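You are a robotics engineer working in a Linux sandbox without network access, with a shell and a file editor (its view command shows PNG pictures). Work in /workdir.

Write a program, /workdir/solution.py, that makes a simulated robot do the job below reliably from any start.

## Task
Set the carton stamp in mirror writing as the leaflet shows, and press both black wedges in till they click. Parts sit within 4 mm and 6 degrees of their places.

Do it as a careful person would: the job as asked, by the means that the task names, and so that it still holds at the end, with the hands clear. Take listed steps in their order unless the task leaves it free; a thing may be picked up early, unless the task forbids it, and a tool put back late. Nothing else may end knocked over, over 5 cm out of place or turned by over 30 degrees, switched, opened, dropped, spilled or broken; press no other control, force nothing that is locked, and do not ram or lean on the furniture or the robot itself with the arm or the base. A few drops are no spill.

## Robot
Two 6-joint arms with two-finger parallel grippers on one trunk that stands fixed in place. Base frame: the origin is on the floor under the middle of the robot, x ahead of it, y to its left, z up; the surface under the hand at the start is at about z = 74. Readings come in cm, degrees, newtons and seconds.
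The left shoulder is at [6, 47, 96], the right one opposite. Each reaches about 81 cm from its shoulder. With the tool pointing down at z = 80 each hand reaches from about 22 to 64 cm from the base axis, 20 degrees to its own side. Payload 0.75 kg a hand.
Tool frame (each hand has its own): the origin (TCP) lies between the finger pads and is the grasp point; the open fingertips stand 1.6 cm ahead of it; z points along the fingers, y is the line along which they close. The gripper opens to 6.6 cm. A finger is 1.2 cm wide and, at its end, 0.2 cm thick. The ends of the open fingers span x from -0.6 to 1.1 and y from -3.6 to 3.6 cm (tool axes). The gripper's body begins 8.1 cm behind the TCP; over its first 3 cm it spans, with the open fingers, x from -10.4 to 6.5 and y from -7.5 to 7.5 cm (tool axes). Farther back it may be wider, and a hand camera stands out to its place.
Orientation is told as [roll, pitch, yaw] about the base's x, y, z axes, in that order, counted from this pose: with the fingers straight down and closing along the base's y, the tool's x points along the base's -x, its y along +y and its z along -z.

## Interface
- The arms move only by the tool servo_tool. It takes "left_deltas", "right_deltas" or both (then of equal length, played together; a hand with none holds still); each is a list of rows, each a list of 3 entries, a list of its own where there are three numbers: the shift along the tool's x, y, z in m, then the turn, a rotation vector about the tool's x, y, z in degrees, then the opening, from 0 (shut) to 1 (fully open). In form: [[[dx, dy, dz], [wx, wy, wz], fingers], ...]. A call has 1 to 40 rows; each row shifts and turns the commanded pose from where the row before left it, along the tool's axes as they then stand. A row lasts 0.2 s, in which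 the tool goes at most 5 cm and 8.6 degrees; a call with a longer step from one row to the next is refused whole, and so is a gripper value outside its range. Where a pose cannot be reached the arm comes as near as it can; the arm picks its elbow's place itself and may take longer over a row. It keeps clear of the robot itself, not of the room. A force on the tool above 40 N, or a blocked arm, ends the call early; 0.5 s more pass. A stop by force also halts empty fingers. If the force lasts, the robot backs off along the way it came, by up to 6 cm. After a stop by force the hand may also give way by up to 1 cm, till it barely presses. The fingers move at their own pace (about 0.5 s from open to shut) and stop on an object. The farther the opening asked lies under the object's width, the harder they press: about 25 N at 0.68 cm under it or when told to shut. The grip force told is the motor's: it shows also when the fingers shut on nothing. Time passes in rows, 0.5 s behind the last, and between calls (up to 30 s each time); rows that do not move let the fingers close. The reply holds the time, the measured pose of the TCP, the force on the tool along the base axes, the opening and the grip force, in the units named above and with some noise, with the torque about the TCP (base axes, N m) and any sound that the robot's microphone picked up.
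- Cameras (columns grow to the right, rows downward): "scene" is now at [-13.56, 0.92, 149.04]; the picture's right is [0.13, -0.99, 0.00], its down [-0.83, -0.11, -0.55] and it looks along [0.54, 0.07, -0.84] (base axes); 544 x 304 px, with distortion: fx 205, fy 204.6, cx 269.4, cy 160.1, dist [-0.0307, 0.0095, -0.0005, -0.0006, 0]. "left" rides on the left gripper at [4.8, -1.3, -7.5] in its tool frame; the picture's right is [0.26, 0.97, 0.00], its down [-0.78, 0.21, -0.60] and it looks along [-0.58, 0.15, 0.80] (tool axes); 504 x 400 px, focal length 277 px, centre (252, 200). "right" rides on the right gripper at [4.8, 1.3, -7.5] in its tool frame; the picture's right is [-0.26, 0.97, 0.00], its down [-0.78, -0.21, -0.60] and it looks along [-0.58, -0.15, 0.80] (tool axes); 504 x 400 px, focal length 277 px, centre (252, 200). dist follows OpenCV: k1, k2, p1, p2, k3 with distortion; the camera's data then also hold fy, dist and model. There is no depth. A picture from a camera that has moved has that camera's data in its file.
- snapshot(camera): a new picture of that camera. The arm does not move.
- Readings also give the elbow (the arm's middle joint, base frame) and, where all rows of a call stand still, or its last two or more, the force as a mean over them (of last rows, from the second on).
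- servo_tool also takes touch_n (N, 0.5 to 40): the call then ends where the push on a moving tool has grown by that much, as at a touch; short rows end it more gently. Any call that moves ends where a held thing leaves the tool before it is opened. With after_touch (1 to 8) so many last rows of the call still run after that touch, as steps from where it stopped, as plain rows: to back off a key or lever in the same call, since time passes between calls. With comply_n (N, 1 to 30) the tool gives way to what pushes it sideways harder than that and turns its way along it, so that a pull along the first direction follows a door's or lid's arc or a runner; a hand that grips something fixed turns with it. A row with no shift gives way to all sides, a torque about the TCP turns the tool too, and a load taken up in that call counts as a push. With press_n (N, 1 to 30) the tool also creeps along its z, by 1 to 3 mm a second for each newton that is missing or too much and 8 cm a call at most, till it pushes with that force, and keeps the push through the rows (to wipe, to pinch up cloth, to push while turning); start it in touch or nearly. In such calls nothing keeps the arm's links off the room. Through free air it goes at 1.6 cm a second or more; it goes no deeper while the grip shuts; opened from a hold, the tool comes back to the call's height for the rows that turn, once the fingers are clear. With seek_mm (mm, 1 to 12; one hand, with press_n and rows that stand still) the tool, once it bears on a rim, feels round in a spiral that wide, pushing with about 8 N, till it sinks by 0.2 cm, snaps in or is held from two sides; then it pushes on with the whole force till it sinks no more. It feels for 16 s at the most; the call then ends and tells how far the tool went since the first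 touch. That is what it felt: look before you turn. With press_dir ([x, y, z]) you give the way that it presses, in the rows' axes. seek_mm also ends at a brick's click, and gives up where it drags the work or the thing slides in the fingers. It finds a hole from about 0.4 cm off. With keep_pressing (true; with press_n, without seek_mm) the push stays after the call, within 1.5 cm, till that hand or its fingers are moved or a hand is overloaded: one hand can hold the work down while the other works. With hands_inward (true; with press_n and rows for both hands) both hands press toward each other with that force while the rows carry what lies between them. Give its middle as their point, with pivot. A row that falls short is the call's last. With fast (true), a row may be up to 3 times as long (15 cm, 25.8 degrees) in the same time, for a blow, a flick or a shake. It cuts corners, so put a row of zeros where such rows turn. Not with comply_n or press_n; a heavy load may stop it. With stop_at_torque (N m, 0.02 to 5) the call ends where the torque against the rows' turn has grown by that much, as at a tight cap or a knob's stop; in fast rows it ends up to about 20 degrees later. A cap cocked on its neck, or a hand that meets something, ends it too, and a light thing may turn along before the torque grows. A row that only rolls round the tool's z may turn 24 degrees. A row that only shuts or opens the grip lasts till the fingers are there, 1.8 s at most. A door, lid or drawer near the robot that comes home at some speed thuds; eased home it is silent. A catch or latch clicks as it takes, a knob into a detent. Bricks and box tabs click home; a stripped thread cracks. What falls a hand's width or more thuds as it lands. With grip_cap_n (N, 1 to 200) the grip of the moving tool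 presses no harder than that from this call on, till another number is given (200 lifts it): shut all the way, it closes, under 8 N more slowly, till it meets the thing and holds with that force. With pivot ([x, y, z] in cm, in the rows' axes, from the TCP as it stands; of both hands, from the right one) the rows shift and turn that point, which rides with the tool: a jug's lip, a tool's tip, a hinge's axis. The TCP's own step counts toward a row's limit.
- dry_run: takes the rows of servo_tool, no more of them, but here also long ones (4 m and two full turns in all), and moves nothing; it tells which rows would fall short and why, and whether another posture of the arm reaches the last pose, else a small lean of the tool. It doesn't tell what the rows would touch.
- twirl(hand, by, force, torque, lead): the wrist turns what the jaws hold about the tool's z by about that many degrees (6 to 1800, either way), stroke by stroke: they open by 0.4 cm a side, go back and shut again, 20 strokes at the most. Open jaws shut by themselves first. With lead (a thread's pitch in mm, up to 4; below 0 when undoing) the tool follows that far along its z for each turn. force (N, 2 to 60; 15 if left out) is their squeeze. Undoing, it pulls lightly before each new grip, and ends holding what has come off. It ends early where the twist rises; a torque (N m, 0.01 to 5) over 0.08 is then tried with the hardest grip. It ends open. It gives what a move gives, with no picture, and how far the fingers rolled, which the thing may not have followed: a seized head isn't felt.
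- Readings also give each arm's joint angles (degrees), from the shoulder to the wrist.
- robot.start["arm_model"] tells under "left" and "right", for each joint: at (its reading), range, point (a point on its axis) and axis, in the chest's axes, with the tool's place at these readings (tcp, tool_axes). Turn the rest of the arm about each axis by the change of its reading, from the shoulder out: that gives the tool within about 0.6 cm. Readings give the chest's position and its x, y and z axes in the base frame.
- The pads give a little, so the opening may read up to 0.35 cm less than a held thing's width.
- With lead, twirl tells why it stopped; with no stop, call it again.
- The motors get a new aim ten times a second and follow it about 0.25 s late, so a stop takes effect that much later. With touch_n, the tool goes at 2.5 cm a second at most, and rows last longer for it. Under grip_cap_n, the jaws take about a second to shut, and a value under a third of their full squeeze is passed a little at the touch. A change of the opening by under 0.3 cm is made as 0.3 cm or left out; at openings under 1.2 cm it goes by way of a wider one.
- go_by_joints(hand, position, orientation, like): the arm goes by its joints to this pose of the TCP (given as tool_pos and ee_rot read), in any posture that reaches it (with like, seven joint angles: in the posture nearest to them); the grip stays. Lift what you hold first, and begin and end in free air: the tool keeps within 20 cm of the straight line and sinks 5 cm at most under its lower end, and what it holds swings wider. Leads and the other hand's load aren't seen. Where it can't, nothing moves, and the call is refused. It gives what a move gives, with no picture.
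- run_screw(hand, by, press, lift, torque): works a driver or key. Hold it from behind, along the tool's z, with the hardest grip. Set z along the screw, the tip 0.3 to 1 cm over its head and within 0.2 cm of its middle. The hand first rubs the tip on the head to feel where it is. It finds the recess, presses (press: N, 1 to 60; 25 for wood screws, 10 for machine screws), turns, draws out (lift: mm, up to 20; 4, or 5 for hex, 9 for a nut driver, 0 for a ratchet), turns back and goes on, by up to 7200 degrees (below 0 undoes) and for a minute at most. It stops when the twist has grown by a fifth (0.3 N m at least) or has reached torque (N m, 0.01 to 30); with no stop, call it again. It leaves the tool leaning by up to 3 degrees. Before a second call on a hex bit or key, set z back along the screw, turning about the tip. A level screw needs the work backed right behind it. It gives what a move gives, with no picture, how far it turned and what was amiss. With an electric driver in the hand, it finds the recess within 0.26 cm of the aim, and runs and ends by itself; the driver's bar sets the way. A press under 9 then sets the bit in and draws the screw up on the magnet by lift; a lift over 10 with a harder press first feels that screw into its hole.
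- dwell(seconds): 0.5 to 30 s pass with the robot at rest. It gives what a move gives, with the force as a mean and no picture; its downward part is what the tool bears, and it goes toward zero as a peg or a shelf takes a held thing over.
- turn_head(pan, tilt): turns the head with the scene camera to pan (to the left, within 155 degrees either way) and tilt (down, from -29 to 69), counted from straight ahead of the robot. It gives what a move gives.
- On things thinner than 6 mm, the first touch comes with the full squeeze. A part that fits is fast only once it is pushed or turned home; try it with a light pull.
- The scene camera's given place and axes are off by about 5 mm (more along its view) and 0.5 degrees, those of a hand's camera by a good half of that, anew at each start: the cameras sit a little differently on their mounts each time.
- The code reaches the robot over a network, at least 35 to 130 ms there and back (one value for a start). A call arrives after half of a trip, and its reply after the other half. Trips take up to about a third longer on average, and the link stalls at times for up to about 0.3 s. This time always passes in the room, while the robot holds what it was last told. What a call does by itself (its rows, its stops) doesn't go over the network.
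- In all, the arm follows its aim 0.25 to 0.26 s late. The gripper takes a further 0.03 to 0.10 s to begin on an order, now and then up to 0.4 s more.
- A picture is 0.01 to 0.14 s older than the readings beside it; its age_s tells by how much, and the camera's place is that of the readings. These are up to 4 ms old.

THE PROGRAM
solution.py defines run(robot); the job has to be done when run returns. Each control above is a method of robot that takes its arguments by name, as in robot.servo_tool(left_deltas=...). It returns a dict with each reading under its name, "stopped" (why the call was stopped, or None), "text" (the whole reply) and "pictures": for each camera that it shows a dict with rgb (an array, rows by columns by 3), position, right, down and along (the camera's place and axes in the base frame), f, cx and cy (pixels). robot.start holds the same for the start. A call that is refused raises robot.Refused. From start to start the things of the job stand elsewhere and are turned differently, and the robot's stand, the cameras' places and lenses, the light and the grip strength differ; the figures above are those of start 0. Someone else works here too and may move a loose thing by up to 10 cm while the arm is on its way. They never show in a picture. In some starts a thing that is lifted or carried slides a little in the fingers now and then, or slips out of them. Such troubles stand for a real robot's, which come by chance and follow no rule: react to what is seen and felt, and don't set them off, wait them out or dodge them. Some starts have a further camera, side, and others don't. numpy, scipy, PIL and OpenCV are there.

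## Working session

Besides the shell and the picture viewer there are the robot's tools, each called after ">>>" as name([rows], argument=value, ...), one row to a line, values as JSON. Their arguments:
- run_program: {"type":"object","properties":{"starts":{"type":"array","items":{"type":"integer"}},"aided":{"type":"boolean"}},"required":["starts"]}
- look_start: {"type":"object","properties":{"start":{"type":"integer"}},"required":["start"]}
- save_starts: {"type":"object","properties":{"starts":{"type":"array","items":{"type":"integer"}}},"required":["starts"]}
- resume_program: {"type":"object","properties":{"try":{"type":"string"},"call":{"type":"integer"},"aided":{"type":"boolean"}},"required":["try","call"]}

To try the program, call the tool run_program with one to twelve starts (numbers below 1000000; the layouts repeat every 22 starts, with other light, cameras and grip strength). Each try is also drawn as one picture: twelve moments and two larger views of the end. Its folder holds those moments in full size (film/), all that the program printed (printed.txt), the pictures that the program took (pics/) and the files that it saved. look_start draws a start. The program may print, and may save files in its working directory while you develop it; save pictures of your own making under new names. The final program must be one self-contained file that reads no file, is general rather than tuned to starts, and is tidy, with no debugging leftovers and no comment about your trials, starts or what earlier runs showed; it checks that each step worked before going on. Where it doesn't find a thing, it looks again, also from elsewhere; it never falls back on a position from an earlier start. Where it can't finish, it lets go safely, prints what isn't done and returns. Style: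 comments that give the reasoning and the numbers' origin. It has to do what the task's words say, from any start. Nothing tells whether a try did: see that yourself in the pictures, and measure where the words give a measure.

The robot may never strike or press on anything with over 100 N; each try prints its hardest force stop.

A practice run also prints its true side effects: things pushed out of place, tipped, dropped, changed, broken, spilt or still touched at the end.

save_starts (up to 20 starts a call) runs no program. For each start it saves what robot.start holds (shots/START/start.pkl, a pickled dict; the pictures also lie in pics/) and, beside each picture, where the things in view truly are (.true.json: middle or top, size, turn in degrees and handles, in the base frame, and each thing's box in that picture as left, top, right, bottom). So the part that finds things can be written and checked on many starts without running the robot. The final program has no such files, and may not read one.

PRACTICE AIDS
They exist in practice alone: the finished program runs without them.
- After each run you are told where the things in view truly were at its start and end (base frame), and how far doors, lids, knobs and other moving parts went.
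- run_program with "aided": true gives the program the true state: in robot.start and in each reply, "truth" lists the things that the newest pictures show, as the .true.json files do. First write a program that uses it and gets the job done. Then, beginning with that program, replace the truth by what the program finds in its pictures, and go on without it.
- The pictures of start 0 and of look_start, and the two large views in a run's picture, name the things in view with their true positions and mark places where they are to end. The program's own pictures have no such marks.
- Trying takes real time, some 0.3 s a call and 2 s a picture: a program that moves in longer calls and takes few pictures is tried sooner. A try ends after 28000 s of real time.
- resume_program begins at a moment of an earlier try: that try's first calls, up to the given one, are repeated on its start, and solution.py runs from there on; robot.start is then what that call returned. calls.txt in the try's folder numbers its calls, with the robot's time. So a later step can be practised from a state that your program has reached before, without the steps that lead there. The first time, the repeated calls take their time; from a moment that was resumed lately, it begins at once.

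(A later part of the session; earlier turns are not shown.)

```bash
cd /workdir && cat src/f_arm.py src/e_plan.py | head -c 29000
```

```text
# ---------------------------------------------------------------------------------------------
# An arm. Its joints are soft and stick, so each one is aimed ahead of where it is to stop, and
# the aim is taken back once it is there, lest it creep on.
# ---------------------------------------------------------------------------------------------
PARKED = np.array([5.0, -15, 125, 0, 70, 0])  # before its own shoulder, 22 cm over the table
MOST_ROWS = 40  # in one call of servo_tool
EMPTY_GAP = 0.9  # the thinnest part, the I, reads at least 1.05

# N m per radian of shoulder, elbow and wrist, measured as force against the aim's lead. The
# other joints bear no load in a press that leans straight away from the shoulder.
STIFFNESS = np.array([np.inf, 255, 400, np.inf, 168, np.inf])


class Upset(Exception):
    """A move did not go as planned; things have to be looked at anew."""


def play(joints):
    """Middle and half width of the band by which an aim may lead a joint without moving it.

    They are measured by driving each joint to and fro. The shoulder's grow with its load.
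    """
    load = np.sin(np.radians(joints[..., 1:2] + ELBOW_KINK))
    return ([0, -0.58, -0.3, 0, 0, 0] + load * [0, -1.26, 0, 0, 0, 0],
            [0.14, 0.77, 0.42, 0.19, 0.23, 0.15] + load * [0, 0.65, 0, 0, 0, 0])


def apart(one, other):
    """The distance and the angle between two poses."""
    step = inverse(one) @ other
    cosine = (np.trace(step[..., :3, :3], axis1=-2, axis2=-1) - 1) / 2
    return np.linalg.norm(step[..., :3, 3], axis=-1), np.degrees(np.arccos(np.clip(cosine, -1, 1)))


class Arm:
    def __init__(self, robot, hand, world):
        self.robot, self.hand, self.world = robot, hand, world
        picture = robot.start["pictures"][hand]
        self.told_mount = inverse(tool_reading(robot.start, hand)) @ camera_pose(picture)
        self.mount, self.mounts = self.told_mount, []
        self.table = table_colour(picture["rgb"])
        self.read(robot.start)
        self.aim = self.joints  # the joint angles of the commanded pose
        self.checks = np.zeros(6)  # by how many moves each of them has been confirmed
        self.opening = 1.0
        self.in_hand = None  # the held part's pose in the tool frame
        self.clicks = 0
        # For each pixel, how many pixels away the open fingers and the picture's border are.
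        view = View(picture, self.mount, self.table)
        self.focal, self.centre = view.focal, view.centre
        free = np.pad(np.ones(np.array(view.colours.shape) - 2, np.uint8), 1)
        for hull in finger_hulls(FULL_GAP):
            view.fill(free, hull, 0, 2)
        self.free = cv2.distanceTransform(free, cv2.DIST_L2, 5)

    def read(self, reply):
        # The pose is read more finely than the joint angles.
        self.joints = backward(self.hand, tool_reading(reply, self.hand))
        self.gap = reply[self.hand + "_finger_gap"]

    def tool(self):
        return self.world.tool(self.hand, self.joints)

    def send(self, aims, fast=False):
        """Plays a row for each aim, or several where one would be too long. Returns the reply."""
        aims = np.vstack([self.aim, aims])
        distance, angle = apart(forward(self.hand, aims[:-1]), forward(self.hand, aims[1:]))
        # A row may be 5 cm and 8.6 degrees long, or three times that if it is fast.
        counts = (np.maximum(distance / 4.7, angle / 8.2) / (3 if fast else 1)).astype(int) + 1
        aims = np.vstack([np.linspace(a, b, n + 1)[1:] for a, b, n in zip(aims, aims[1:], counts)])
        for first in range(0, len(aims), MOST_ROWS):
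            chunk = np.vstack([self.aim, aims[first:first + MOST_ROWS]])
            poses = forward(self.hand, chunk)
            steps = [between(a, b) for a, b in zip(poses, poses[1:])]
            rows = [[(step[:3] / 100).tolist(), step[3:].tolist(), self.opening] for step in steps]
            try:
                reply = self.robot.servo_tool(**{self.hand + "_deltas": rows}, fast=fast)
            except self.robot.Refused as refusal:
                raise Upset(str(refusal)) from refusal
            self.read(reply)
            self.aim = chunk[-1]
            self.clicks += any(word in str(reply.get("heard")) for word in ("click", "snap"))
            if reply["stopped"]:
                # A stop makes the measured pose the commanded one.
                self.aim, self.checks = self.joints, np.zeros(6)
                raise Upset(reply["stopped"])
        if self.in_hand is not None and self.gap < EMPTY_GAP:
            raise Upset("the part has slipped out")
        return reply

    def paced(self, path, pace):
        """Stops along a dense path of joint readings, at most pace cm apart, easing in and out."""
        distance, angle = apart(forward(self.hand, path[:-1]), forward(self.hand, path[1:]))
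        # A row may turn 3 degrees for each cm of the pace, and 7 in any case.
        angle = np.maximum(angle, 0.8 * np.abs(np.diff(path, axis=0)).max(1))
        effort = np.r_[0, np.cumsum(np.maximum(distance / pace, angle / max(7, 3 * pace)) + 1e-9)]
        time = np.linspace(0, 1, int(np.ceil(1.25 * effort[-1])) + 1)[1:]
        done = np.interp(time, [0, 0.15, 0.85, 1], [0, 0.065, 0.935, 1]) * effort[-1]
        return np.stack([np.interp(done, effort, angles) for angles in path.T], 1)

    def follow(self, stops, free=True, fast=False):
        """Goes through these joint readings, one in each row. free: nothing is touched."""
        sense, aims = np.zeros(6), []
        for before, after in zip(np.vstack([self.joints, stops]), stops):
            sense = np.clip(sense + (after - before) / 0.04, -1, 1)
            middle, half = play(after)
            aims.append(after + middle + half * sense)
        # The robot leaves errors of up to 0.5 degrees in its aims till a longer step makes it
        # solve them anew; a twitch of the last joint is such a step, and moves nothing else.
        sense[5] = 1 if sense[5] >= 0 else -1
        last = stops[-1] + middle + half * sense
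        self.send(aims + [last - [0, 0, 0, 0, 0, 1.3 * sense[5]], last, stops[-1] + middle], fast)
        if free:
            # A miss shows that the commanded pose is not as reckoned. Up to 1.3 degrees it may
            # also be the robot's own scatter, so that much is averaged over the last four moves.
            moved = np.abs(sense) == 1
            self.checks = np.clip(self.checks + moved, 0, 4)
            miss, trust = moved * (self.joints - stops[-1]), 1 - 1 / np.maximum(self.checks, 1)
            self.aim = self.aim + miss - trust * np.clip(miss, -1.3, 1.3)

    def glide(self, tools, pace=1.2, free=True):
        """Takes the tool through these poses in straight lines."""
        corners = [self.tool()] + list(tools)
        poses = np.array([a @ nudge(share * between(a, b)) for a, b in zip(corners, corners[1:])
                          for share in np.linspace(0.1, 1, 10)])
        path = self.world.joints(self.hand, poses)
        if not np.all((path > JOINT_LOW - SPARE) & (path < JOINT_HIGH + SPARE)):
            raise Upset("out of reach")
        self.follow(self.paced(np.vstack([self.joints, path]), pace), free)

    def rise(self, height):
        """Goes straight up or, where the joints do not allow that, raises the shoulder."""
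        joints = self.world.joints(self.hand, raised(self.tool(), height))
        if not np.abs(joints - self.joints).max() < 25:
            joints = self.joints - [0, height, 0, 0, 0, 0]
        self.follow(self.paced(np.linspace(self.joints, joints, 10), 1.5))

    def trim(self, tool, tolerance):
        """Corrects the pose till it is within tolerance, or as near as three steps bring it."""
        for _ in range(3):
            distance, angle = apart(self.tool(), tool)
            if distance > 0.9:  # twice what friction leaves
                raise Upset("something is in the way")
            if angle < 0.8 and np.all(np.abs(self.tool()[:3, 3] - tool[:3, 3]) < tolerance):
                break
            self.follow(self.world.joints(self.hand, tool)[None])

    def travel(self, joints, gap=None):
        """Goes to these readings by its joints, with the shoulder raised to clear all things."""
        if not np.all((joints > JOINT_LOW - SPARE) & (joints < JOINT_HIGH + SPARE)):
            raise Upset("out of reach")
        if gap is not None:
            self.opening = gap / FULL_GAP
        points = np.vstack([BODY, finger_points(FULL_GAP)])
        if self.in_hand is not None:
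            points = np.vstack([points, carry(self.in_hand, self.world.held.shape.corners)])
        heights = Heights(self.world)
        # A part that is not known yet may stand anywhere.
        heights.grown = np.maximum(heights.grown, TABLE_TOP + 3.2)
        for lift in np.arange(0, 40, 1.5)[:, None] * [0, -1, 0, 0, 0, 0]:
            crossing = np.linspace(self.joints, joints, 60) + lift
            if heights.clearance(self.world.tool(self.hand, crossing), points).min() > 2:
                break
        stops = self.paced(crossing, 6 if self.in_hand is None else 5)
        if lift.any():
            stops = np.vstack([self.paced(np.linspace(self.joints, crossing[0]), 2.5), stops,
                               self.paced(np.linspace(crossing[-1], joints), 2.5)])
        self.follow(stops, fast=True)

    def park(self):
        if np.abs(self.joints - PARKED).max() > 5:
            self.travel(PARKED, FULL_GAP)

    def grip(self, gap):
        self.opening = min(gap / FULL_GAP, 1.0)
        self.send([self.aim])

    def press(self, forces):
        """Presses straight down with the fingertips, harder and harder, till something clicks.

        The arm is six times as stiff toward its shoulder as downward, so a command straight down
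        would push askew. Each joint is led by its share of the load instead. Friction takes up
        some of the lead, and what the force reading thus lacks is added.
        """
        tips = carry(forward(self.hand, self.joints + np.vstack([np.zeros(6), 0.01 * np.eye(6)])),
                     FINGERTIP[None])[:, 0]
        levers = (tips[1:] - tips[0]) / 100 / np.radians(0.01)
        give = np.degrees(levers[:, Z] / STIFFNESS)
        rest, asked, felt, clicks = self.aim, 0, 0, self.clicks
        for force in forces:
            reply = self.send([self.aim - give * (force - asked + 0.5 * (asked - felt))] * 4)
            asked, felt = force, reply[self.hand + "_wrist_force"][Z]
            if self.clicks > clicks:
                break
        self.send(np.linspace(self.aim, rest, 4)[1:])

    def look(self):
        """Takes a picture into the world's model. Returns the parts that it shows."""
        world, held = self.world, self.world.held
        picture = self.robot.snapshot(camera=self.hand)["pictures"][self.hand]
        self.joints = backward(self.hand, camera_pose(picture) @ inverse(self.told_mount))
        # The camera sits a little off its told mount; the median of five fits tells how.
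        if held is None and self.gap > FULL_GAP - 0.1 and len(self.mounts) < 5:
            mount, quality = true_mount(picture, self.told_mount, self.gap, self.table)
            if quality > 0.7:
                self.mounts.append(mount)
                self.mount = np.median(self.mounts, 0)
        world.arm_moved(self.hand, self.joints)
        tool = self.tool()
        if held is not None:
            held.pose = tool @ self.in_hand
        view = View(picture, tool @ self.mount, self.table)
        for hull in finger_hulls(self.gap):
            view.fill(view.colours, carry(tool, hull), HIDDEN, 2)
        seen = world.take_in(view, self.hand, self.joints, self.mount)
        if held is not None:
            self.in_hand = inverse(self.tool()) @ held.pose
        return seen
# ---------------------------------------------------------------------------------------------
# Planning. Poses of a hand are rated by how near they come to the joints' ends and to a height
# map of the table; a part that cannot go straight into the chase is set down and taken anew.
# Costs are scaled so that a regrasp counts as 1 and a good grip as less than 2.
# ---------------------------------------------------------------------------------------------
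FULL_GAP = 6.6
ROOM = 2.0  # by how much the jaws are wider than the part that they come for

# The joints' ranges, less a margin for friction and error; the wrist's bend also keeps clear of
# zero, where its two rolls line up. Within SOFT of an end, a pose starts to cost.
JOINT_LOW = np.array([-120, -60, 21, -165, 10, -168])
JOINT_HIGH = np.array([120, 69.2, 160, 165, 121, 168])
SOFT = np.array([10, 7, 10, 40, 18, 25])
SPARE = np.array([40, 0.8, 8, 8, 4, 6])  # how much of the margin a correction may use up

# Corners of the gripper's rail, of the hand camera, of the housing opposite it and of the wrist,
# within the bounds that the robot's description gives.
BODY = np.array([(x, y, -8.1) for x in (-3.5, 3.5) for y in (-7.5, -3.7, 0, 3.7, 7.5)]
                + [(x, y, z) for x, z in ((6.7, -7.8), (-10.5, -9.5), (-11.5, -11.6), (-7.5, -9))
                   for y in (-2.4, 0, 2.4)]
                + [(x, y, -20) for x in (-4, 4) for y in (-4, 4)])


def finger_points(gap):
    return np.array([corner for side in (-1, 1) for depth in (0, 0.6, 1.2, 2, 3, 4.5, 6)
                     for corner in finger_corners(gap, side, depth, 0.82 + 0.25 * depth,
                                                  -0.13 - 0.35 * depth, 0, 0.32 + 0.45 * depth)])


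def leaning(azimuth, lean):
    """The tool leaning from straight down toward an azimuth, with its camera on the upper side."""
    return turn(Z, azimuth) @ turn(Y, -np.asarray(lean)) @ turn(Z, 180) @ FINGERS_DOWN


def touching(place, azimuth, lean, spin):
    """Poses in which the shut fingers rest on a place, with the lowest edge of their ends."""
    turned = leaning(azimuth, lean) @ turn(Z, spin)
    # That edge lies 0.3 to 0.5 cm off their middle.
    edge = turned[:, Z, :3] * [-0.4, -0.4, 0] / np.sin(np.radians(lean + 1))[:, None]
    return shift(*place) @ turned @ shift(*-(FINGERTIP + edge).T)


def raised(pose, height):
    return shift(0, 0, height) @ pose


def strain(joints):
    room = np.nan_to_num(np.minimum(joints - JOINT_LOW, JOINT_HIGH - joints), nan=-1) / SOFT
    return np.where(room.min(-1) < 0, np.inf, np.sum(np.clip(1 - room, 0, 1)**2, -1))


class Heights:
    """How high things stand over each cell of the table, as it is and grown by 1 cm.

    The parts in without are left out; filled shows the chase as it will be in the end.
    """

    CELL, CORNER = 0.2, np.array([-10, -90])

    def __init__(self, world, without=(), filled=False):
        self.exact = np.full((550, 900), TABLE_TOP, np.float32)
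        # The robot's platform, and the leaflet, 42 cm wide, that leans back by 24 degrees behind
        # the chase.
        self.draw(box((-10, -90, 0), (19.5, 90, 0)), 84)
        middle = 0 if world.chase is None else world.chase.place[Y]
        for x in np.arange(71.5, 86):
            self.draw(box((x, middle - 12.5, 0), (100, middle + 35, 0)),
                      TABLE_TOP + 2.2 * (x - 70.5))
        if world.chase is not None:
            pose = world.chase.pose
            self.draw(carry(pose, world.chase.shape.corners), pose[Z, 3] + CHASE_TOP)
            for x in ROW_X:
                channel = box((x - 1.9, -ROW_END + 0.1, 0), (x + 1.9, ROW_END - 0.1, 0))
                self.draw(carry(pose, channel),
                          pose[Z, 3] + CHASE_FLOOR + filled * SHAPES["wedge"].size[Z])
        parts = [carry(part.pose, box(-part.shape.size / 2, part.shape.size / 2))
                 for part in world.rows[0] + world.rows[1] + world.loose if part not in without]
        for corners in sorted(parts, key=lambda corners: corners[:, Z].max()):
            self.draw(corners, corners[:, Z].max())
        self.grown = cv2.dilate(self.exact, cv2.getStructuringElement(cv2.MORPH_ELLIPSE, (11, 11)))

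    def cells(self, points):
        return np.clip((points[..., :2] - self.CORNER) / self.CELL + 0.5, 0, [549, 899]).astype(int)

    def draw(self, corners, height):
        hull = cv2.convexHull(self.cells(corners)[:, ::-1].astype(np.int32))
        cv2.fillConvexPoly(self.exact, hull, float(height))

    def clearance(self, poses, points, grown=True):
        """The least height of the points, carried by each pose, over what lies under them."""
        points = carry(poses, points)
        cells = self.cells(points)
        under = (self.grown if grown else self.exact)[cells[..., X], cells[..., Y]]
        return np.min(points[..., Z] - under, -1)


def rate(world, hand, tools, heights, gap):
    """A cost for each tool pose: inf where the arm cannot go, or where the hand would touch."""
    cost = np.full(tools.shape[:-2], np.inf)
    down = tools[..., Z, Z] < -0.4
    cost[down] = strain(world.joints(hand, tools[down]))
    good = np.isfinite(cost)
    body = heights.clearance(tools[good], BODY)
    fingers = heights.clearance(tools[good], finger_points(gap), grown=False)
    crowded = heights.clearance(tools[good], finger_points(gap)) < 0
    cost[good] += np.where((body < 0.4) | (fingers < 0.1), np.inf,
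                           np.clip(2.5 - body, 0, 3)**2 / 2 + 3 * (body < 0.9) + 0.5 * crowded)
    return cost


def slant(tools):
    """A cost for a slanting view. The camera looks straight down at a lean of 35 degrees."""
    return np.degrees(np.arccos(np.clip(tools[:, Z, :3] @ [0.57, 0, -0.82], -1, 1))) / 80


def grasps(kind):
    """All grips of a part, as tool poses in the part's frame, and the width that each one spans.

    The jaws close along one of its axes, and come from any side in steps of 5 degrees. The
    fingertips go to its middle: that is level with the rim when a block stands in its channel.
    On a wedge they stay a little higher, as they then have to stay over the rim.
    """
    axis, azimuth, lean = grid([X, Y, Z], [0, 180], np.arange(-180, 180, 5))
    closing = np.array([turn(Z, 90), turn(Z, 0), turn(X, 90)])[axis]
    height = (axis != Z) * (0.3 if kind == "wedge" else -0.1)
    return (shift(0, 0, height) @ closing @ leaning(azimuth, lean) @ shift(*-FINGERTIP),
            SHAPES[kind].size[axis])


def rate_grasps(world, hand, kind, poses, heights, wanted=True, room=ROOM):
    """Costs (pose, grasp) of taking a part from these poses, or of setting it down there."""
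    tools, widths = grasps(kind)
    cost = np.full((len(poses), len(tools)), np.inf)
    for width in np.unique(widths):
        columns = np.flatnonzero((widths == width) & wanted)
        # The fingers have to come from above, with the jaws about level.
        rows, kept = np.nonzero((poses[:, Z, :3] @ tools[columns, :3, Z].T < -0.5)
                                & (np.abs(poses[:, Z, :3] @ tools[columns, :3, Y].T) < 0.6))
        placed = poses[rows] @ tools[columns[kept]]
        cost[rows, columns[kept]] = rate(world, hand, placed, heights, width + room) + slant(placed)
    return cost


def loading_poses(world, kind, row):
    """Poses of a part standing in the free left end of its channel, and their costs.

    Tipping it toward the left shoulder lengthens the reach. That is harmless, as it turns in the
    plane of the channel and falls level when let go.
    """
    size = SHAPES[kind].size
    if kind == "wedge":
        # Its foot is narrow, so a wedge also goes in when it is canted a little across the row.
        places, tips, cants = [ROW_END - 1.2], [0, 2, 4], [0, 2, 4]
    else:
        # Each finger needs room beside the block: 0.9 cm at the wall, and 1.5 cm at the taller
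        # block on its right. More room at the wall lets the push that follows begin lower.
        last = world.rows[row][-1] if world.rows[row] else None
        face = -ROW_END if last is None else world.left_face(last)
        places = [y for y in ROW_END - size[X] / 2 - np.array([2.7, 2.1, 1.5, 0.9])
                  if y - size[X] / 2 - face > 1.8] or [ROW_END - size[X] / 2 - 0.9]
        tips, cants = [0, 3, 6, 9, 12], [0]
    y, tip, cant, half = grid(places, tips, cants, [0, 180] if kind in EITHER_WAY_ROUND else [0])
    height = size[Z] / 2 + size[X] / 2 * np.sin(np.radians(tip))
    height += 0.2 * (kind == "wedge")  # till it is pressed in, it rests on its catch
    return (shift(ROW_X[row], y, CHASE_FLOOR) @ turn(Y, -cant) @ shift(0, 0, height)
            @ turn(X, -tip) @ turn(Z, half - 90), tip / 12 + cant / 4 + (y - min(places)) / 4)


def rate_loading(world, kind, tools, heights):
    """Costs of tool poses over the chase, where the camera is to look down on the part.

    The jaws close along the row on a block. A wedge leaves them no room there, so they close
    across the row.
    """
    cost = np.full(tools.shape[:-2], np.inf)
    local = turn(Z, 90 * (kind == "wedge")) @ inverse(world.chase.pose) @ tools
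    lean = np.degrees(np.arctan2(local[..., X, Z], -local[..., Z, Z]))
    good = (local[..., Y, Y] < -0.9) & (lean > 15) & (lean < 55)
    body = heights.clearance(tools[good], BODY)
    cost[good] = (2 * strain(world.joints("left", tools[good])) + np.abs(lean[good] - 32) / 15
                  + np.where(body < 0.9, np.inf, np.clip(2.5 - body, 0, 2)**2 / 2))
    return cost


def free_spots(heights, count):
    """Places on the table, and their costs, in the region that both hands reach well.

    The open fingers reach 3.6 cm from a part's middle, and nothing may be nearer than that.
    """
    x, y = grid(np.arange(26, 50, 1.0), np.arange(-24, 45, 1.0))
    room = cv2.distanceTransform((heights.exact <= TABLE_TOP).astype(np.uint8), cv2.DIST_L2, 5)
    room = room[tuple(heights.cells(np.c_[x, y]).T)] * heights.CELL
    cost = np.clip(7 - room, 0, 7)**2 / 6 + np.hypot((x - 36) / 20, (y - 10) / 40)
    spots = []
    for k in np.argsort(cost):
        if room[k] > 3.6 and all(np.hypot(x[k] - a, y[k] - b) > 4 for a, b, _ in spots):
            spots.append((x[k], y[k], cost[k]))
    return np.array(spots[:count])


def table_poses(kind, heights):
    """Poses in which a part may be set down, and their costs."""
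    spots, ways = free_spots(heights, 20), resting_ways(kind)
    spot, angle, face = grid(range(len(spots)), np.arange(0, 360, 15), range(len(ways)))
    return (shift(spots[spot, 0], spots[spot, 1], TABLE_TOP) @ turn(Z, angle) @ ways[face],
            spots[spot, 2] + 2.0 * (ways[face, Z, Z] < -0.5))


class Move:
    """A part's next move: the hand, its grip, and where the part is then to go."""

    def __init__(self, cost, part, hand, grip, square, width, room, goal):
        self.cost, self.part, self.hand, self.width, self.room = cost, part, hand, width, room
        self.grip = grip  # the tool in the part's frame as the jaws close
        self.square = square  # and once they have squared the part
        self.goal = goal  # a pose on the table, or None for the chase

    def tool(self):
        return self.part.pose @ self.grip


def rate_taking(world, part, heights):
    """Costs (hand, manner, grasp) of taking a part from where it lies, and the manners.

    The first manner is square, at the middle and with the jaws wide. Between other things they
    may open less. At the end of the reach they may be turned or tipped a little, or grip nearer
    the corner that faces the shoulder. A manner is told as a change of the part's frame.
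    """
    spin, tip, room, *nearer = grid([0, -10, 10, -20, 20, -30, 30], [0, 2.5, 8], [ROOM, 0.9],
                                    [0, 1], [0, 1], [0, 1])
    kept = (room == ROOM) | ((spin == 0) & (tip == 0))
    spin, tip, room, nearer = spin[kept], tip[kept], room[kept], np.array(nearer).T[kept]
    tools, half = grasps(part.kind)[0], part.shape.corners.max(0)
    closing, facing = np.abs(tools[:, :3, Y]).round(), shift(*-part.place) @ part.pose
    costs, manners = np.zeros((2, len(spin), len(tools))), []
    for cost, hand in zip(costs, SIDE):
        toward = bearing(hand, part.place)
        corner = np.sign((shoulder(hand) - part.place) @ part.pose[:3, :3])
        manner = (shift(*(nearer * corner * np.minimum(0.55 * half, half - 0.6)).T)
                  @ inverse(facing) @ turn(Z, toward) @ turn(Y, -tip) @ turn(Z, spin - toward)
                  @ facing)
        for value in (ROOM, 0.9):
            poses = part.pose @ manner[room == value]
            cost[room == value] = rate_grasps(world, hand, part.kind, poses, heights, room=value)
        # Both fingertips have to close on their faces, at least 0.4 cm from the edges.
        grips = manner[:, None] @ tools
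        tips, line = np.abs(carry(grips, FINGERTIP[None])[..., 0, :]), np.abs(grips[..., :3, Y])
        ends = tips + line * (closing @ half / np.sum(line * closing, -1))[..., None]
        cost[np.any(np.where(closing, tips > 0.15, ends > half - 0.4), -1)] = np.inf
        manners.append(manner)
    extra = np.abs(spin) / 7 + tip / 5 + 1.2 * nearer.sum(1) + 2 * (ROOM - room)
    return costs + extra[:, None], np.array(manners), room


def plan(world, part, row, straight_in, setbacks):
    """The first move of the cheapest chain of grips that ends with the part in its channel."""
    heights = Heights(world, [part])
    tools, widths = grasps(part.kind)
    here, manners, room = rate_taking(world, part, heights)
    # Lest a grip that fails be tried for ever, repeated setbacks favour other hands and sides.
    liking = np.random.default_rng(setbacks).uniform(-1, 1, (2, 9))
    liking = 1 + liking @ tools[:, :3, :3].reshape(-1, 9).T / 2
    here += np.clip(setbacks - 1, 0, 3) * liking[:, None]
    # value is the cost that is still to come once a hand has the part in a certain grip.
    seats, seat_cost = loading_poses(world, part.kind, row)
    value = np.full((2, len(tools)), np.inf)
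    seated = (world.chase.pose @ seats)[:, None] @ tools
    value[0] = np.min(rate_loading(world, part.kind, seated, heights) + seat_cost[:, None], 0)
    total, goals = np.full(here.shape, np.inf), None
    if straight_in:
        total[:, 0] = here[:, 0] + value
    poses, pose_cost = table_poses(part.kind, heights)
    for _ in range(4):
        if total.min() < (3.5 if goals is None else np.inf):
            break
        # Unless it goes straight in with ease, one more regrasp is weighed: the table poses that
        # suit the grips so far, and the grips that lead to those poses.
        onward = pose_cost + np.min([rate_grasps(world, hand, part.kind, poses, heights,
                                                 np.isfinite(value[k])) + value[k]
                                     for k, hand in enumerate(SIDE)], (0, 2))
        best = np.flatnonzero(np.isfinite(onward))
        best = best[np.random.default_rng(0).permutation(len(best))[:700]]
        if len(best) == 0:
            break
        setting = np.array([rate_grasps(world, hand, part.kind, poses[best], heights)
                            + onward[best, None] for hand in SIDE]) + 1.0
        value = setting.min(1)
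        if total.min() < (here + value[:, None]).min():
            break
        total, goals = here + value[:, None], poses[best][setting.argmin(1)]
    if not np.isfinite(total.min()):
        return None
    k, manner, grasp = np.unravel_index(np.argmin(total), total.shape)
    return Move(total.min(), part, list(SIDE)[k], manners[k, manner] @ tools[grasp], tools[grasp],
                widths[grasp], room[manner], None if goals is None else goals[k, grasp])


def pinch(world, part, hand, setbacks, near=None):
    """The best of many random grips of any slant, if need be on the very edge of a part.

    If a tool pose is given as near, the grip stays close to it.
    """
    half, away = part.shape.corners.max(0), shoulder(hand) - part.place
    # At the end of the reach, only a grip from the shoulder's side on the near corner will do,
    # so half of the grips are drawn from that narrow range.
    swing, lean, spin, *share = np.random.default_rng(setbacks).uniform(
        [[-80, 0, -180, -0.5, -0.5, -0.5], [-20, 30, -180, 0, 0, 0]],
        [[80, 56, 180, 1, 1, 1], [20, 56, 180, 1, 1, 1]], (150000, 2, 6)).reshape(-1, 6).T
    axes = leaning(bearing(hand, part.place) + swing, lean) @ turn(Z, spin)
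    line = np.abs(axes[:, :3, Y] @ part.pose[:3, :3])
    closing, askew = np.eye(3)[line.argmax(1)], np.degrees(np.arccos(line.max(1)))
    tips = np.transpose(share) * half * np.sign(away @ part.pose[:3, :3]) * (1 - closing)
    # The margin is how far from the edges of their faces the fingertips close.
    ends = np.abs(tips) + line * (closing @ half / line.max(1))[:, None]
    margin = np.min(np.where(closing, np.inf, half - ends), 1)
    tools = shift(*carry(part.pose, tips).T) @ axes @ shift(*-FINGERTIP)
    cost = askew / 7 + slant(tools) + 20 * (0.5 - margin).clip(0) + 2 * (0.9 - margin).clip(0)
    good = (margin > 0.15) & (askew < 32)
    if near is not None:
        distance, angle = apart(near, tools)
        cost, good =
```

```bash
cd /workdir && cat src/g_job.py
```

```text
# ---------------------------------------------------------------------------------------------
# The job. There is no room for fingers between seated blocks, so the left hand sets each block
# into the free left end of its channel and pushes it along toward the yellow bar. Every step is
# chosen from what was last seen, so a mishap only leads to some more steps.
# ---------------------------------------------------------------------------------------------
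CELLS = np.stack(grid(np.arange(23, 78, 2.0), np.arange(-54, 55, 2.0), [TABLE_TOP + 1.2]), 1)
PATIENCE = 30  # steps for one part; a wedge needs up to 7, and each mishap about 5 more


class Stuck(Exception):
    """The job cannot be finished."""


def around(place, radius):
    """Weights for the table's cells, highest near a place."""
    return 1 / (1 + (np.linalg.norm(CELLS[:, :2] - place[:2], axis=1) / radius)**4)


def hovering(tool):
    """A pose drawn back from a grip, from which the camera sees the whole part."""
    return raised(tool @ shift(0, 0, -2), 2.2)


class Job:
    def __init__(self, robot):
        self.world = World()
        self.arms = {hand: Arm(robot, hand, self.world) for hand in SIDE}
        self.arm = self.arms["left"]  # the one at work
        self.setbacks = 0  # failed steps since a part last came home

    def use(self, hand):
        """Sets an arm to work, once the other one is out of its way."""
        for self.arm in sorted(self.arms.values(), key=lambda arm: arm.hand == hand):
            if self.arm.hand != hand:
                self.arm.park()
        return self.arm

    # ----- Looking -----

    def in_sight(self, arm, cameras):
        """For each camera pose, the cells on which a part would show whole and near enough."""
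        local = carry(inverse(cameras), CELLS)
        pixels = local[..., :2] / np.maximum(local[..., 2:], 0.3) * arm.focal + arm.centre
        column, row = np.moveaxis(np.clip(pixels, 0, np.array(arm.free.shape[::-1]) - 1), -1, 0)
        # A part reaches some 3 cm from its middle.
        return ((arm.free[row.astype(int), column.astype(int)] * local[..., Z] > 3 * arm.focal)
                & (np.linalg.norm(local, axis=-1) < FAR - 6))

    def view_most(self, weights, hands, levels):
        """Looks from where most of the weighted cells show. Returns those that did."""
        heights, options = Heights(self.world), []
        x, y, z, lean, spin = grid(np.arange(32, 70, 6), np.arange(-48, 49, 6), levels,
                                   [20, 35, 50], [-30, 0, 30])
        places = np.c_[x, y, TABLE_TOP + z]
        for hand in hands:
            arm = self.arms[hand]
            tools = shift(*places.T) @ leaning(bearing(hand, places) + spin, lean)
            tools = tools[(rate(self.world, hand, tools, heights, FULL_GAP) < 0.1)
                          & (heights.clearance(tools, finger_points(FULL_GAP)) > 4)]
            # Changing arms takes time, and looking again from the same place tells nothing new.
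            score = (self.in_sight(arm, tools @ arm.mount) @ weights * (1 + (arm is self.arm))
                     * np.clip(apart(arm.tool(), tools)[0] / 10, 0, 1))
            options.append((score.max(), hand, tools[np.argmax(score)]))
        _, hand, tool = max(options, key=lambda option: option[0])
        arm = self.use(hand)
        arm.travel(self.world.joints(hand, tool), FULL_GAP)
        arm.look()
        return self.in_sight(arm, arm.tool() @ arm.mount)

    def search(self, found, weights, most, levels=(16, 23)):
        """Looks over the table, the weightiest cells first, till found() or for most views."""
        for _ in range(most):
            if found():
                break
            weights = weights * (1 - 0.9 * self.view_most(weights, SIDE, levels))
        return found()

    def survey(self):
        """Finds the chase, and as many of the parts as some views over the table show."""
        world = self.world
        if not self.search(lambda: world.chase is not None, around(np.array([54, 0]), 12), 8):
            raise Stuck("the chase was not found")
        weights = np.ones(len(CELLS))
        for hand in sorted(SIDE, key=lambda hand: hand != self.arm.hand):
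            # Each arm begins by setting its errors right on the chase.
            if hand not in world.last_joints:
                weights *= 1 - 0.9 * self.view_most(around(world.chase.place, 12), [hand], [16])
        self.search(world.all_known, weights * (1 - 0.9 * around(world.chase.place, 10)), 12)

    def inspect(self, part):
        """Looks at a block's sign or along a wedge's chamfers, from near by. True if it shows."""
        heights = Heights(self.world)
        azimuth, lean = grid(np.arange(0, 360, 10), np.arange(-10, 66, 5))
        tools = shift(*part.place) @ leaning(azimuth, lean) @ shift(3, 0, -7)
        sight = tools[:, :3, :3] @ [-0.47, 0, 0.88]  # from the camera to the part
        if part.kind == "wedge":  # its chamfers show best at 45 degrees to its length
            cost = 4 * np.abs(np.abs(sight @ part.pose[:3, Y]) - 0.7)
        else:
            cost = 4 * (1 + sight @ part.pose[:3, Z])
        cost += 10 * np.clip(0.65 + sight[:, Z], 0, 1)  # the table is to be behind it
        for earlier in part.sights:
            cost += 10 * np.clip(sight @ earlier - 0.85, 0, 1)
        cost[heights.clearance(tools, finger_points(FULL_GAP)) < 1.5] = np.inf
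        cost = cost + [rate(self.world, hand, tools, heights, FULL_GAP)
                       + 0.3 * (hand != self.arm.hand) for hand in SIDE]
        k, best = np.unravel_index(np.argmin(cost), cost.shape)
        part.sights.append(sight[best])
        if not np.isfinite(cost.min()):
            return False
        arm = self.use(list(SIDE)[k])
        arm.travel(self.world.joints(arm.hand, tools[best]), FULL_GAP)
        return part in arm.look()

    def find(self, kind):
        """The loose parts of a kind, after a search for any that has gone or is not known."""
        world = self.world

        def known():
            return [part for part in world.loose if part.kind == kind]

        if world.lost:
            # A part that someone has moved lies within 10 cm, and so does one that has fallen.
            weights = sum(around(part.place, 9) for part in world.lost)
            self.search(world.all_known, weights, 6, (9, 16))
            world.lost.clear()
        for most, levels in ((8, (16, 23)), (20, (9, 16))):
            # A block that was misread from afar shows as one too many of another kind.
            for part in list(world.loose):
                if not known() and world.count(part.kind) > 0 and part in world.loose:
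                    self.inspect(part)
            if self.search(known, np.ones(len(CELLS)), most, levels):
                return known()
        raise Stuck(f"no loose '{kind}' was found")

    # ----- Handling -----

    def approach(self, move):
        """Brings the hand before a part and looks at it. False if it is not seen there."""
        world, part, arm = self.world, move.part, self.use(move.hand)
        arm.travel(world.joints(arm.hand, hovering(move.tool())), FULL_GAP)
        if part in arm.look():
            return True
        if part in world.loose and not self.inspect(part):
            world.forget(part)
        self.setbacks += 1
        return False

    def pick(self, move):
        """Takes a part up. False if a close look shows that it does not lie as planned."""
        part, kind, planned = move.part, move.part.kind, move.part.pose
        if not self.approach(move):
            return False
        if part.doubtful:
            self.inspect(part)
            return False
        if part.kind in EITHER_WAY_ROUND and part.pose[:3, Y] @ planned[:3, Y] < 0:
            part.pose = part.pose @ turn(Z, 180)
        distance, angle = apart(planned, part.pose)
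        if part.kind != kind or distance > 2 or angle > 15:
            return False
        self.take(move)
        return True

    def rescue(self, part):
        """Fetches a part that lies askew, on the chase or far out, and puts it in the open."""
        move = cheapest(pinch(self.world, part, hand, self.setbacks) for hand in SIDE)
        if move is None:
            if len(part.sights) > 3:
                raise Stuck(f"the '{part.kind}' lies where no hand can take it")
            self.setbacks += 1
            self.inspect(part)
            return
        planned = move.tool()
        if self.approach(move):
            if move := pinch(self.world, part, move.hand, self.setbacks, planned):
                self.take(move)
                self.put_aside()

    def take(self, move):
        """Closes the jaws on the part before the hand, and lifts it."""
        world, arm, part = self.world, self.arm, move.part
        tool = move.tool()
        arm.opening = min((move.width + move.room) / FULL_GAP, 1.0)
        arm.glide([hovering(tool), tool @ shift(0, 0, -0.8), tool])
        arm.trim(tool, 0.2)
        arm.grip(0)
        # The pads give by up to 0.35 cm, and a sign's relief may not count.
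        excess, askew = arm.gap - move.width, apart(move.grip, move.square)[1]
        if not -0.55 < excess < 0.2 + 0.04 * askew:
            arm.grip(move.width + move.room)
            raise Upset("the jaws have not met the part as planned")
        world.loose.remove(part)
        world.held, arm.in_hand = part, inverse(arm.tool()) @ part.pose
        if excess > 0.2:
            raise Upset("the part is held askew")
        # The jaws have squared and centred the part, and left it where it was along their faces.
        arm.in_hand[:3, :3], arm.in_hand[Y, 3] = move.square[:3, :3].T, 0
        arm.rise(3)

    def let_go(self, room):
        """Opens the jaws by this much, and returns the part that they held."""
        part, self.world.held, self.arm.in_hand = self.world.held, None, None
        self.arm.grip(self.arm.gap + room)
        return part

    def set_down(self, goal):
        """Stands the held part on the table, at this pose."""
        world, arm = self.world, self.arm
        arm.travel(world.joints(arm.hand, raised(goal @ inverse(arm.in_hand), 2.5)))
        arm.look()
        tool = goal @ inverse(arm.in_hand)
        arm.glide([raised(tool, 1.5), raised(tool, -0.1)], free=False)
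        if arm.tool()[Z, 3] > tool[Z, 3] + 1.6:
            raise Upset("the part has landed on something")
        part = self.let_go(1.6)
        part.pose, part.sights, part.lead = goal, [], min(part.lead, 1.2)
        part.awkward = False
        world.loose.append(part)
        arm.rise(3.5)

    def put_aside(self):
        """Sets the held part down wherever the hand can, however it has come to hold it."""
        world, arm = self.world, self.arm
        heights = Heights(world)
        poses, cost = table_poses(world.held.kind, heights)
        tools = poses @ inverse(arm.in_hand)
        cost += rate(world, arm.hand, tools, heights, arm.gap + 1.6) + 20 * np.abs(tools[:, Z, Y])
        cost += np.sin(self.setbacks * poses[:, X, 3])  # another place after each setback
        if not np.isfinite(cost.min()):
            raise Upset("no place for the part")
        self.set_down(poses[np.argmin(cost)])

    def lower(self, tool):
        """Lowers the held part into its channel till the tool is at this pose, if it can.

        The channel is 0.1 cm wider than a part, and its rim has a chamfer of 0.15 cm. A part that
        lands on the rim, 1.1 cm too high, is slid to and fro under a light load till it drops.
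        """
        arm, axes = self.arm, self.world.chase.pose[:3, :3]
        arm.glide([raised(tool, 2.3), raised(tool, 1.55)])
        arm.trim(raised(tool, 1.55), [0.15, 0.25, 0.35])
        arm.glide([raised(tool, -0.1)], pace=0.5, free=False)
        for x, y in ((0.45, 0), (0.7, 0), (0, 0.6), (0.5, 0)):
            if arm.tool()[Z, 3] < tool[Z, 3] + 0.4:
                break
            # The arm slips outward when it is held up, so the first stroke leads inward.
            arm.glide([shift(*axes @ [side * x, -side * y, 0.45]) @ tool for side in (-1, 1, 0)]
                      + [raised(tool, -0.1)], pace=0.25, free=False)

    def load(self, row):
        """Sets the held part into its channel, aiming anew if it has slid or does not go in."""
        world, arm, part = self.world, self.arm, self.world.held
        seats, seat_cost = loading_poses(world, part.kind, row)
        clicks = arm.clicks

        def tool(seat):
            return world.chase.pose @ seat @ inverse(arm.in_hand)

        for attempt in range(4):
            cost = seat_cost + rate_loading(world, part.kind, tool(seats), Heights(world))
            if not np.isfinite(cost.min()):
                break
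            seat = seats[np.argmin(cost)]
            above = raised(seat, 2.7)
            if attempt == 0:
                arm.travel(world.joints(arm.hand, tool(above)))
            else:
                arm.glide([tool(above)])
            arm.look()
            distance, angle = apart(arm.tool(), tool(above))
            if distance > 0.8 or angle > 4:
                continue
            self.lower(tool(seat))
            arm.look()
            local = world.in_chase(part)
            part.home = part.kind == "wedge" and arm.clicks > clicks
            if part.home or (world.below_rim(part) and apart(local, seat)[1] < 12):
                world.rows[row].append(self.let_go(0.8))
                world.settle(part, row, local[Y, 3])
                arm.rise(2.4)
                return
            arm.rise(2)
        raise Upset("the part does not go into the channel")

    def push(self, row, goal):
        """Pushes the row along with the left fingertip, till its last block ends at goal.

        The open hand is rolled so that the other finger passes over the letters. The tip dips
        into the channel, as a narrow block would tip over if it were pushed high up.
        """
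        world, arm = self.world, self.use("left")
        start = world.left_face(world.rows[row][-1]) + 0.35
        y = np.linspace(start, min(goal, start), 12)
        z = CHASE_FLOOR + np.clip(1.2 - 0.8 * (ROW_END - 0.45 - y), 0.45, 1.2)
        lean, roll = grid(np.arange(15, 41, 2.5), np.arange(22, 36, 2))
        tools = (world.chase.pose @ shift(ROW_X[row], y, z) @ turn(X, -roll[:, None])
                 @ leaning(0, lean[:, None]) @ shift(0.13, FULL_GAP / 2, -FINGERTIP[Z]))
        room = Heights(world).clearance(tools, BODY).min(1)
        cost = (strain(world.joints("left", tools)).max(1) + np.abs(lean - 28) / 30
                + np.abs(roll - 25) / 20 + np.clip(2.5 - room, 0, 2.5)**2)
        tools = tools[np.argmin(cost)]
        if apart(arm.tool(), tools[0])[0] > 8:
            arm.travel(world.joints("left", raised(tools[0], 2.5)), FULL_GAP)
        arm.opening = 1.0
        arm.glide([raised(tools[0], 2.2), tools[0]], pace=2)
        arm.glide(tools[1:], pace=0.8, free=False)
        for part in world.rows[row][::-1]:
            goal = min(goal, world.left_face(part)) - part.shape.size[X]
            world.settle(part, row, goal + 0.1 + part.shape.size[X] / 2)
        back = shift(*0.5 * world.chase.pose[:3, Y]) @ tools[-1]
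        arm.glide([back, raised(back, 4)], pace=2)

    def block_home(self, row):
        """Pushes a row's last block to its place, and looks whether it has got there."""
        world, part = self.world, self.world.rows[row][-1]
        # The left hand does not reach to the yellow bar, so a row's first blocks go only as far
        # as its fourth one's place, and push each other home.
        kinds = ORDER[row][:max(4, len(world.rows[row]))]
        goal = sum(SHAPES[kind].size[X] for kind in kinds) - ROW_END
        # The soft arm may stop short, so each further push aims farther. The next block's push
        # closes a gap, too; only the last one has to leave the wedge its 0.2 cm of play.
        further = 0.15 * min(part.pushes, 3)
        part.pushes += 1
        self.push(row, goal - 0.1 - further)
        if part in self.arm.look() or self.inspect(part):
            part.home = world.left_face(part) < goal + further + (0.2 if len(kinds) == 7 else 0.5)
        else:
            world.forget(part)

    def wedge_home(self, row):
        """Presses a wedge in with the shut fingertips, as upright as the arm can bear on it."""
        world, arm, part = self.world, self.use("left"), self.world.rows[row][-1]
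        lean, spin = grid(np.arange(0, 50, 2.0), [90, 180, 270])

        def tools():
            top = part.place + [0, 0, part.shape.top + 0.1]
            return touching(top, bearing("left", top), lean, spin)

        # Under load the shoulder's aim runs 6 degrees ahead, and must stay within its range.
        best = np.argmin(rate(world, "left", tools(), Heights(world, [part]), 0) + lean / 10
                         + np.clip(np.nan_to_num(world.joints("left", tools())[:, 1]) - 57, 0, 20))
        arm.travel(world.joints("left", raised(tools()[best], 3)), FULL_GAP)
        if part not in arm.look():
            world.forget(part)
            return
        clicks = arm.clicks
        try:
            arm.grip(0)
            arm.glide([raised(tools()[best], 1), tools()[best]])
            arm.trim(tools()[best], 0.2)
            # Push fits take 6 to 30 N; a wedge that stands askew is spared the most at first.
            arm.press([8, 14, 19, 23] + [27, 30] * (part.pushes > 0))
        finally:
            part.home = arm.clicks > clicks
            if not part.home:
                # It stands askew or on its head, so it is taken out and looked at again.
                world.loose.append(world.rows[row].pop())
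                part.lead, part.sights, part.pushes = 0, [], part.pushes + 1
        arm.rise(3)

    # ----- The order of things -----

    def awkward(self, part):
        """Whether a part has to be fetched before the filled chase puts it out of reach."""
        world = self.world
        if part.awkward is None and world.over_chase(part.place, 14):
            now, later = (rate_taking(world, part, Heights(world, world.loose, filled))[0].min()
                          for filled in (False, True))
            part.awkward = later > min(now + 3, 15)
        return part.awkward

    def next_move(self, parts, row, due):
        """The cheapest move for one of these parts, or else for a neighbour that hems them in.

        Only a part of the kind that is due may go into the chase.
        """
        world = self.world
        if move := cheapest(plan(world, part, row, part.kind == due, self.setbacks)
                            for part in parts):
            return move
        if np.isfinite(rate_taking(world, parts[0], Heights(world, world.loose))[0].min()):
            # The hand comes from the nearer shoulder, and needs room on that side.
            away = shoulder(nearer_hand(parts[0].place)) - parts[0].place
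            way = parts[0].place + 5 * away / np.linalg.norm(away)
            for other in sorted(world.loose, key=lambda other: np.linalg.norm(other.place - way)):
                if other not in parts and np.linalg.norm(other.place - way) < 13:
                    if move := plan(world, other, row, False, self.setbacks):
                        return move
        return None

    def advance(self, row):
        """Takes the next step toward filling a row."""
        world = self.world
        if world.held is not None:
            return self.put_aside()
        if world.rows[row] and not world.rows[row][-1].home:
            last = world.rows[row][-1]
            return self.wedge_home(row) if last.kind == "wedge" else self.block_home(row)
        kind = ORDER[row][len(world.rows[row])]
        parts = self.find(kind)
        # A part that has slipped out may stand in its channel; any other has to be fetched first.
        for part in world.loose:
            if part.kind == kind != "wedge" and world.stands_in(part, row):
                world.loose.remove(part)
                return world.rows[row].append(part)
            if world.over_chase(part.place, 0) or world.slack(part) is ANYHOW:
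                return self.rescue(part)
        parts = list(filter(self.awkward, world.loose))[:1] or parts
        move = self.next_move(parts, row, kind)
        if move is None:
            self.rescue(parts[0])
        elif move.part.kind == "wedge" and move.part.doubtful:
            self.inspect(move.part)
        elif self.pick(move):
            if move.goal is None:
                self.load(row)
            else:
                self.set_down(move.goal)

    def recover(self):
        """Draws the hand back after an upset, and notes where a part has slipped out."""
        world, arm = self.world, self.arm
        for _ in range(3):
            try:
                if world.held is not None:
                    arm.grip(0)
                arm.rise(4)
                return
            except Upset:
                if world.held is not None and arm.gap < EMPTY_GAP:
                    world.held.pose, arm.in_hand = arm.tool(), None
                    world.forget(world.held)

    def attempt(self, step, *arguments):
        """Takes a step, and recovers if it is upset. True if it went as planned."""
        try:
            step(*arguments)
            return True
        except Upset:
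            self.setbacks += 1
            self.recover()
            return False

    def do(self):
        """Fills the far row and then the near one, each with its wedge last."""
        if not any(self.attempt(self.survey) for _ in range(3)):
            raise Stuck("the table could not be looked over")
        for row, parts in enumerate(self.world.rows):
            steps = np.zeros(len(ORDER[row]), int)
            while (count := sum(part.home for part in parts)) < len(ORDER[row]):
                if steps[count] == 0:
                    self.setbacks = 0
                steps[count] += 1
                if steps[count] > PATIENCE:
                    raise Stuck(f"the '{ORDER[row][count]}' would not come home")
                self.attempt(self.advance, row)

    def faults(self):
        """Looks at the stamp from above, and lists what is not as the leaflet shows."""
        world, faults = self.world, []
        if world.chase is not None:
            self.attempt(self.view_most, around(world.chase.place, 12), SIDE, [12])
        for kinds, parts, name in zip(ORDER, world.rows, ("far", "near")):
            widths = np.cumsum([SHAPES[kind].size[X] for kind in kinds])
            for kind, width, part in itertools.zip_longest(kinds, widths, parts):
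                if part is None or not part.home:
                    faults.append(f"the '{kind}' of the {name} row is not set")
                elif kind != "wedge" and abs(world.left_face(part) + ROW_END - width) > 0.4:
                    faults.append(f"the '{kind}' of the {name} row is over 4 mm off its place")
        return faults

    def let_go_safely(self):
        for _ in range(3):
            if self.world.held is not None:
                self.attempt(self.put_aside)

    def withdraw(self):
        for self.arm in self.arms.values():
            any(self.attempt(self.arm.park) for _ in range(2))


def run(robot):
    job = Job(robot)
    try:
        job.do()
    except Stuck as trouble:
        print("Stopped:", trouble)
        job.let_go_safely()
    faults = job.faults()
    job.withdraw()
    print("Not done: " + "; ".join(faults) if faults else "Both rows are set and locked.")
```

```bash
cd /workdir && cat t7.py ol.py an19.py; ls runs; sed -n 175,220p src/b_things.py
```

```text
# re-run looks offline:  t7.py run scale cols calls...
exec(open('/workdir/ol.py').read())
R=Run(sys.argv[1]); ims=[]
for a_ in sys.argv[4:]:
    n=int(a_.rstrip('c')); a=R.before(n); t0=time.time(); ih=a.in_hand; seen=a.look(); W=a.world
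    print(n,[t.kind for t in seen],'%.1fs'%(time.time()-t0),'' if ih is None else between(ih,a.in_hand))
    ims.append(draw(a,n,float(sys.argv[2]),a_.endswith('c')))
show('a',ims,int(sys.argv[3]))
# offline helpers
import sys, types, pickle, zlib, glob, time, json
for f in sorted(glob.glob('/workdir/src/?_*.py')): exec(compile('\n'*0+open(f).read(),f,'exec'))
_m = types.ModuleType('sol'); sys.modules['sol'] = _m
for _c in (Thing, World, Arm, Job, Move, View): setattr(_m, _c.__name__, _c)
World.strays=set(); Thing.pushes=0; Thing.awkward=None
np.set_printoptions(precision=2,suppress=True,linewidth=190)
def tname(n): return {'arrow block':'arrow','goblet block':'goblet','locking wedge':'wedge','stamp chase':'chase'}.get(n) or (n.split()[1].upper() if n.startswith('letter') else n)
class Run:
    def __init__(s,name):
        s.dir=name if '/' in name else glob.glob(f'/workdir/runs/{name}*')[0]
        s.L=pickle.loads(zlib.decompress(open(s.dir+'/log.pkl','rb').read()))
        s.calls={c[0]:c for c in s.L['calls']}; s.looks={l['n']:l for l in s.L['looks']}
        pics=sorted((f for f in glob.glob(s.dir+'/pics/*.png') if '/000_' not in f),key=lambda f:int(f.split('/')[-1].split('_')[0])); s.pics=dict(zip(sorted(s.looks)[::-1],pics[::-1]))
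    def picture(s,n):
        h=s.looks[n]['hand']; return dict(s.calls[n][3]['pic'],rgb=cv2.imread(s.pics[n])[...,::-1].copy())
    def after(s,n):
        a=pickle.loads(s.looks[n]['after']); tool=a.tool(); a.view=View(s.picture(n),tool@a.mount,a.table)
        for hull in finger_hulls(a.gap): a.view.fill(a.view.colours,carry(tool,hull),HIDDEN,2)
        if a.world.chase is not None: a.view.tell_chase(a.world.chase)
        return a
    def before(s,n):
        a=pickle.loads(s.looks[n]['before']); p=s.picture(n)
        a.robot=types.SimpleNamespace(snapshot=lambda camera:{'pictures':{camera:p}})
        f=a.world.take_in; a.world.take_in=lambda view,*r:(setattr(a,'view',view),f(view,*r))[1]; return a
    def job(s,n): return pickle.loads([m for m in s.L['marks'] if m[0]==n][-1][2])
PAL=np.array([(0,110,110),(230,190,120),(255,0,0),(140,140,140),(20,20,60),(255,255,255)],np.uint8)
def draw(a,label='',k=2,classes=False):
    view=a.view; im=cv2.resize(PAL[view.colours] if classes else (255*(view.rgb/255)**0.75).astype('u1'),None,fx=k,fy=k,interpolation=cv2.INTER_CUBIC)
    for t in a.world.things():
        P=t.shape.outline(carry(inverse(t.pose),view.eye[None])[0])[0]
        if t.kind=='chase': P=np.vstack([P,CHASE_MARKS[0]])
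        for u in (view.pixels(carry(t.pose,P))+.5)*k:
            if 0<=u[0]<im.shape[1] and 0<=u[1]<im.shape[0]: im[int(u[1]),int(u[0])]=(255,0,255) if t.kind=='chase' else (0,255,0) if t.kind=='wedge' else (255,255,255) if not classes else (0,0,255)
    im=im[::-1,::-1].copy(); cv2.putText(im,str(label),(3,14),0,0.5,(255,255,0),1); return im
def show(n,ims,c=3):
    ims=list(ims); c=min(c,len(ims)); ims+=[ims[0]*0]*(-len(ims)%c); cv2.imwrite(f'/workdir/v/{n}.png',np.vstack([np.hstack(ims[i:i+c]) for i in range(0,len(ims),c)])[...,::-1])
exec(open('/workdir/ol.py').read())
R=Run('runs/'+sys.argv[1]); ns=sorted(R.looks)
for n in ns[:int(sys.argv[2])]+ns[-1:]:
    a=pickle.loads(R.looks[n]['after']); W=a.world
    print(n,a.hand[0],'q',a.joints.round(),'chase',W.state[30:],'err',W.state[ERRORS[a.hand]][:9].round(1),len(a.mounts),between(a.told_mount,a.mount)[:3])
print({h:W.state[ERRORS[h]][:9].round(1) for h in SIDE})
002_start1
003_start0
004_start0
005_start0
006_start7
007_start1
007_start2
007_start3
008_start2
009_start0
010_start0
011_start0
012_start0
013_start0
014_start1
014_start10
014_start15
014_start17
014_start8
014_start9
015_start15
016_start10
016_start11
016_start12
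016_start17
016_start4
016_start8
016_start9
017_start9
018_start9
019_start9
020_start9
021_start13
021_start14
021_start2
021_start3
021_start5
021_start6
022_start0
022_start1
022_start15
022_start2
022_start6
022_start7
023_start16
023_start31
023_start35
023_start36
023_start38
023_start40
023_start41
    lines = []
    for corners, height in [(bar(-5.53, 5.53, -11.58, -10.41), CHASE_TOP),
                            (bar(1.9, 4.72, 8.16, 9.59), CHASE_FLOOR),
                            (bar(-4.72, -1.9, 8.16, 9.59), CHASE_FLOOR)]:
        corners = np.c_[corners, np.full(4, height)]
        lines += [along_edge(corners[k - 1], corners[k], 0.3) for k in range(4)]
    points, tangents = stack(lines)
    return points, tangents, np.cross(tangents, [0, 0, 1])


CHASE_MARKS = chase_marks()


def resting_ways(kind):
    """The part's poses on a level top at z = 0, upright first."""
    ways = np.array([turn(X, 0), turn(Y, 90), turn(Y, -90), turn(X, 90), turn(X, -90),
                     turn(X, 180)])
    ways[:, Z, 3] = np.abs(ways[:, Z, :3]) @ SHAPES[kind].size / 2
    return ways


class Thing:
    """A part or the chase, and where it is believed to be."""

    def __init__(self, kind, pose):
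        self.kind, self.pose = kind, pose
        self.read_from = np.inf  # from how near a block's sign was read
        self.lead = 0.0  # by how much a wedge's pose has beaten the other ways that it may lie
        self.sights = []  # the directions from which it has been inspected
        self.awkward = None  # whether the filled chase would put it out of reach, once known
        self.pushes = 0  # how often it has been pushed along its row, or pressed in vain
        self.home = False  # pushed along its row, or pressed in

    @property
    def doubtful(self):
        """Whether a further look may change what it is; three from different sides must do."""
        sure = self.lead >= 1 if self.kind == "wedge" else self.read_from < NEAR
        return not sure and len(self.sights) < 3

    @property
    def shape(self):
        return SHAPES[self.kind]

    @property
    def place(self):
        return self.pose[:3, 3]
```

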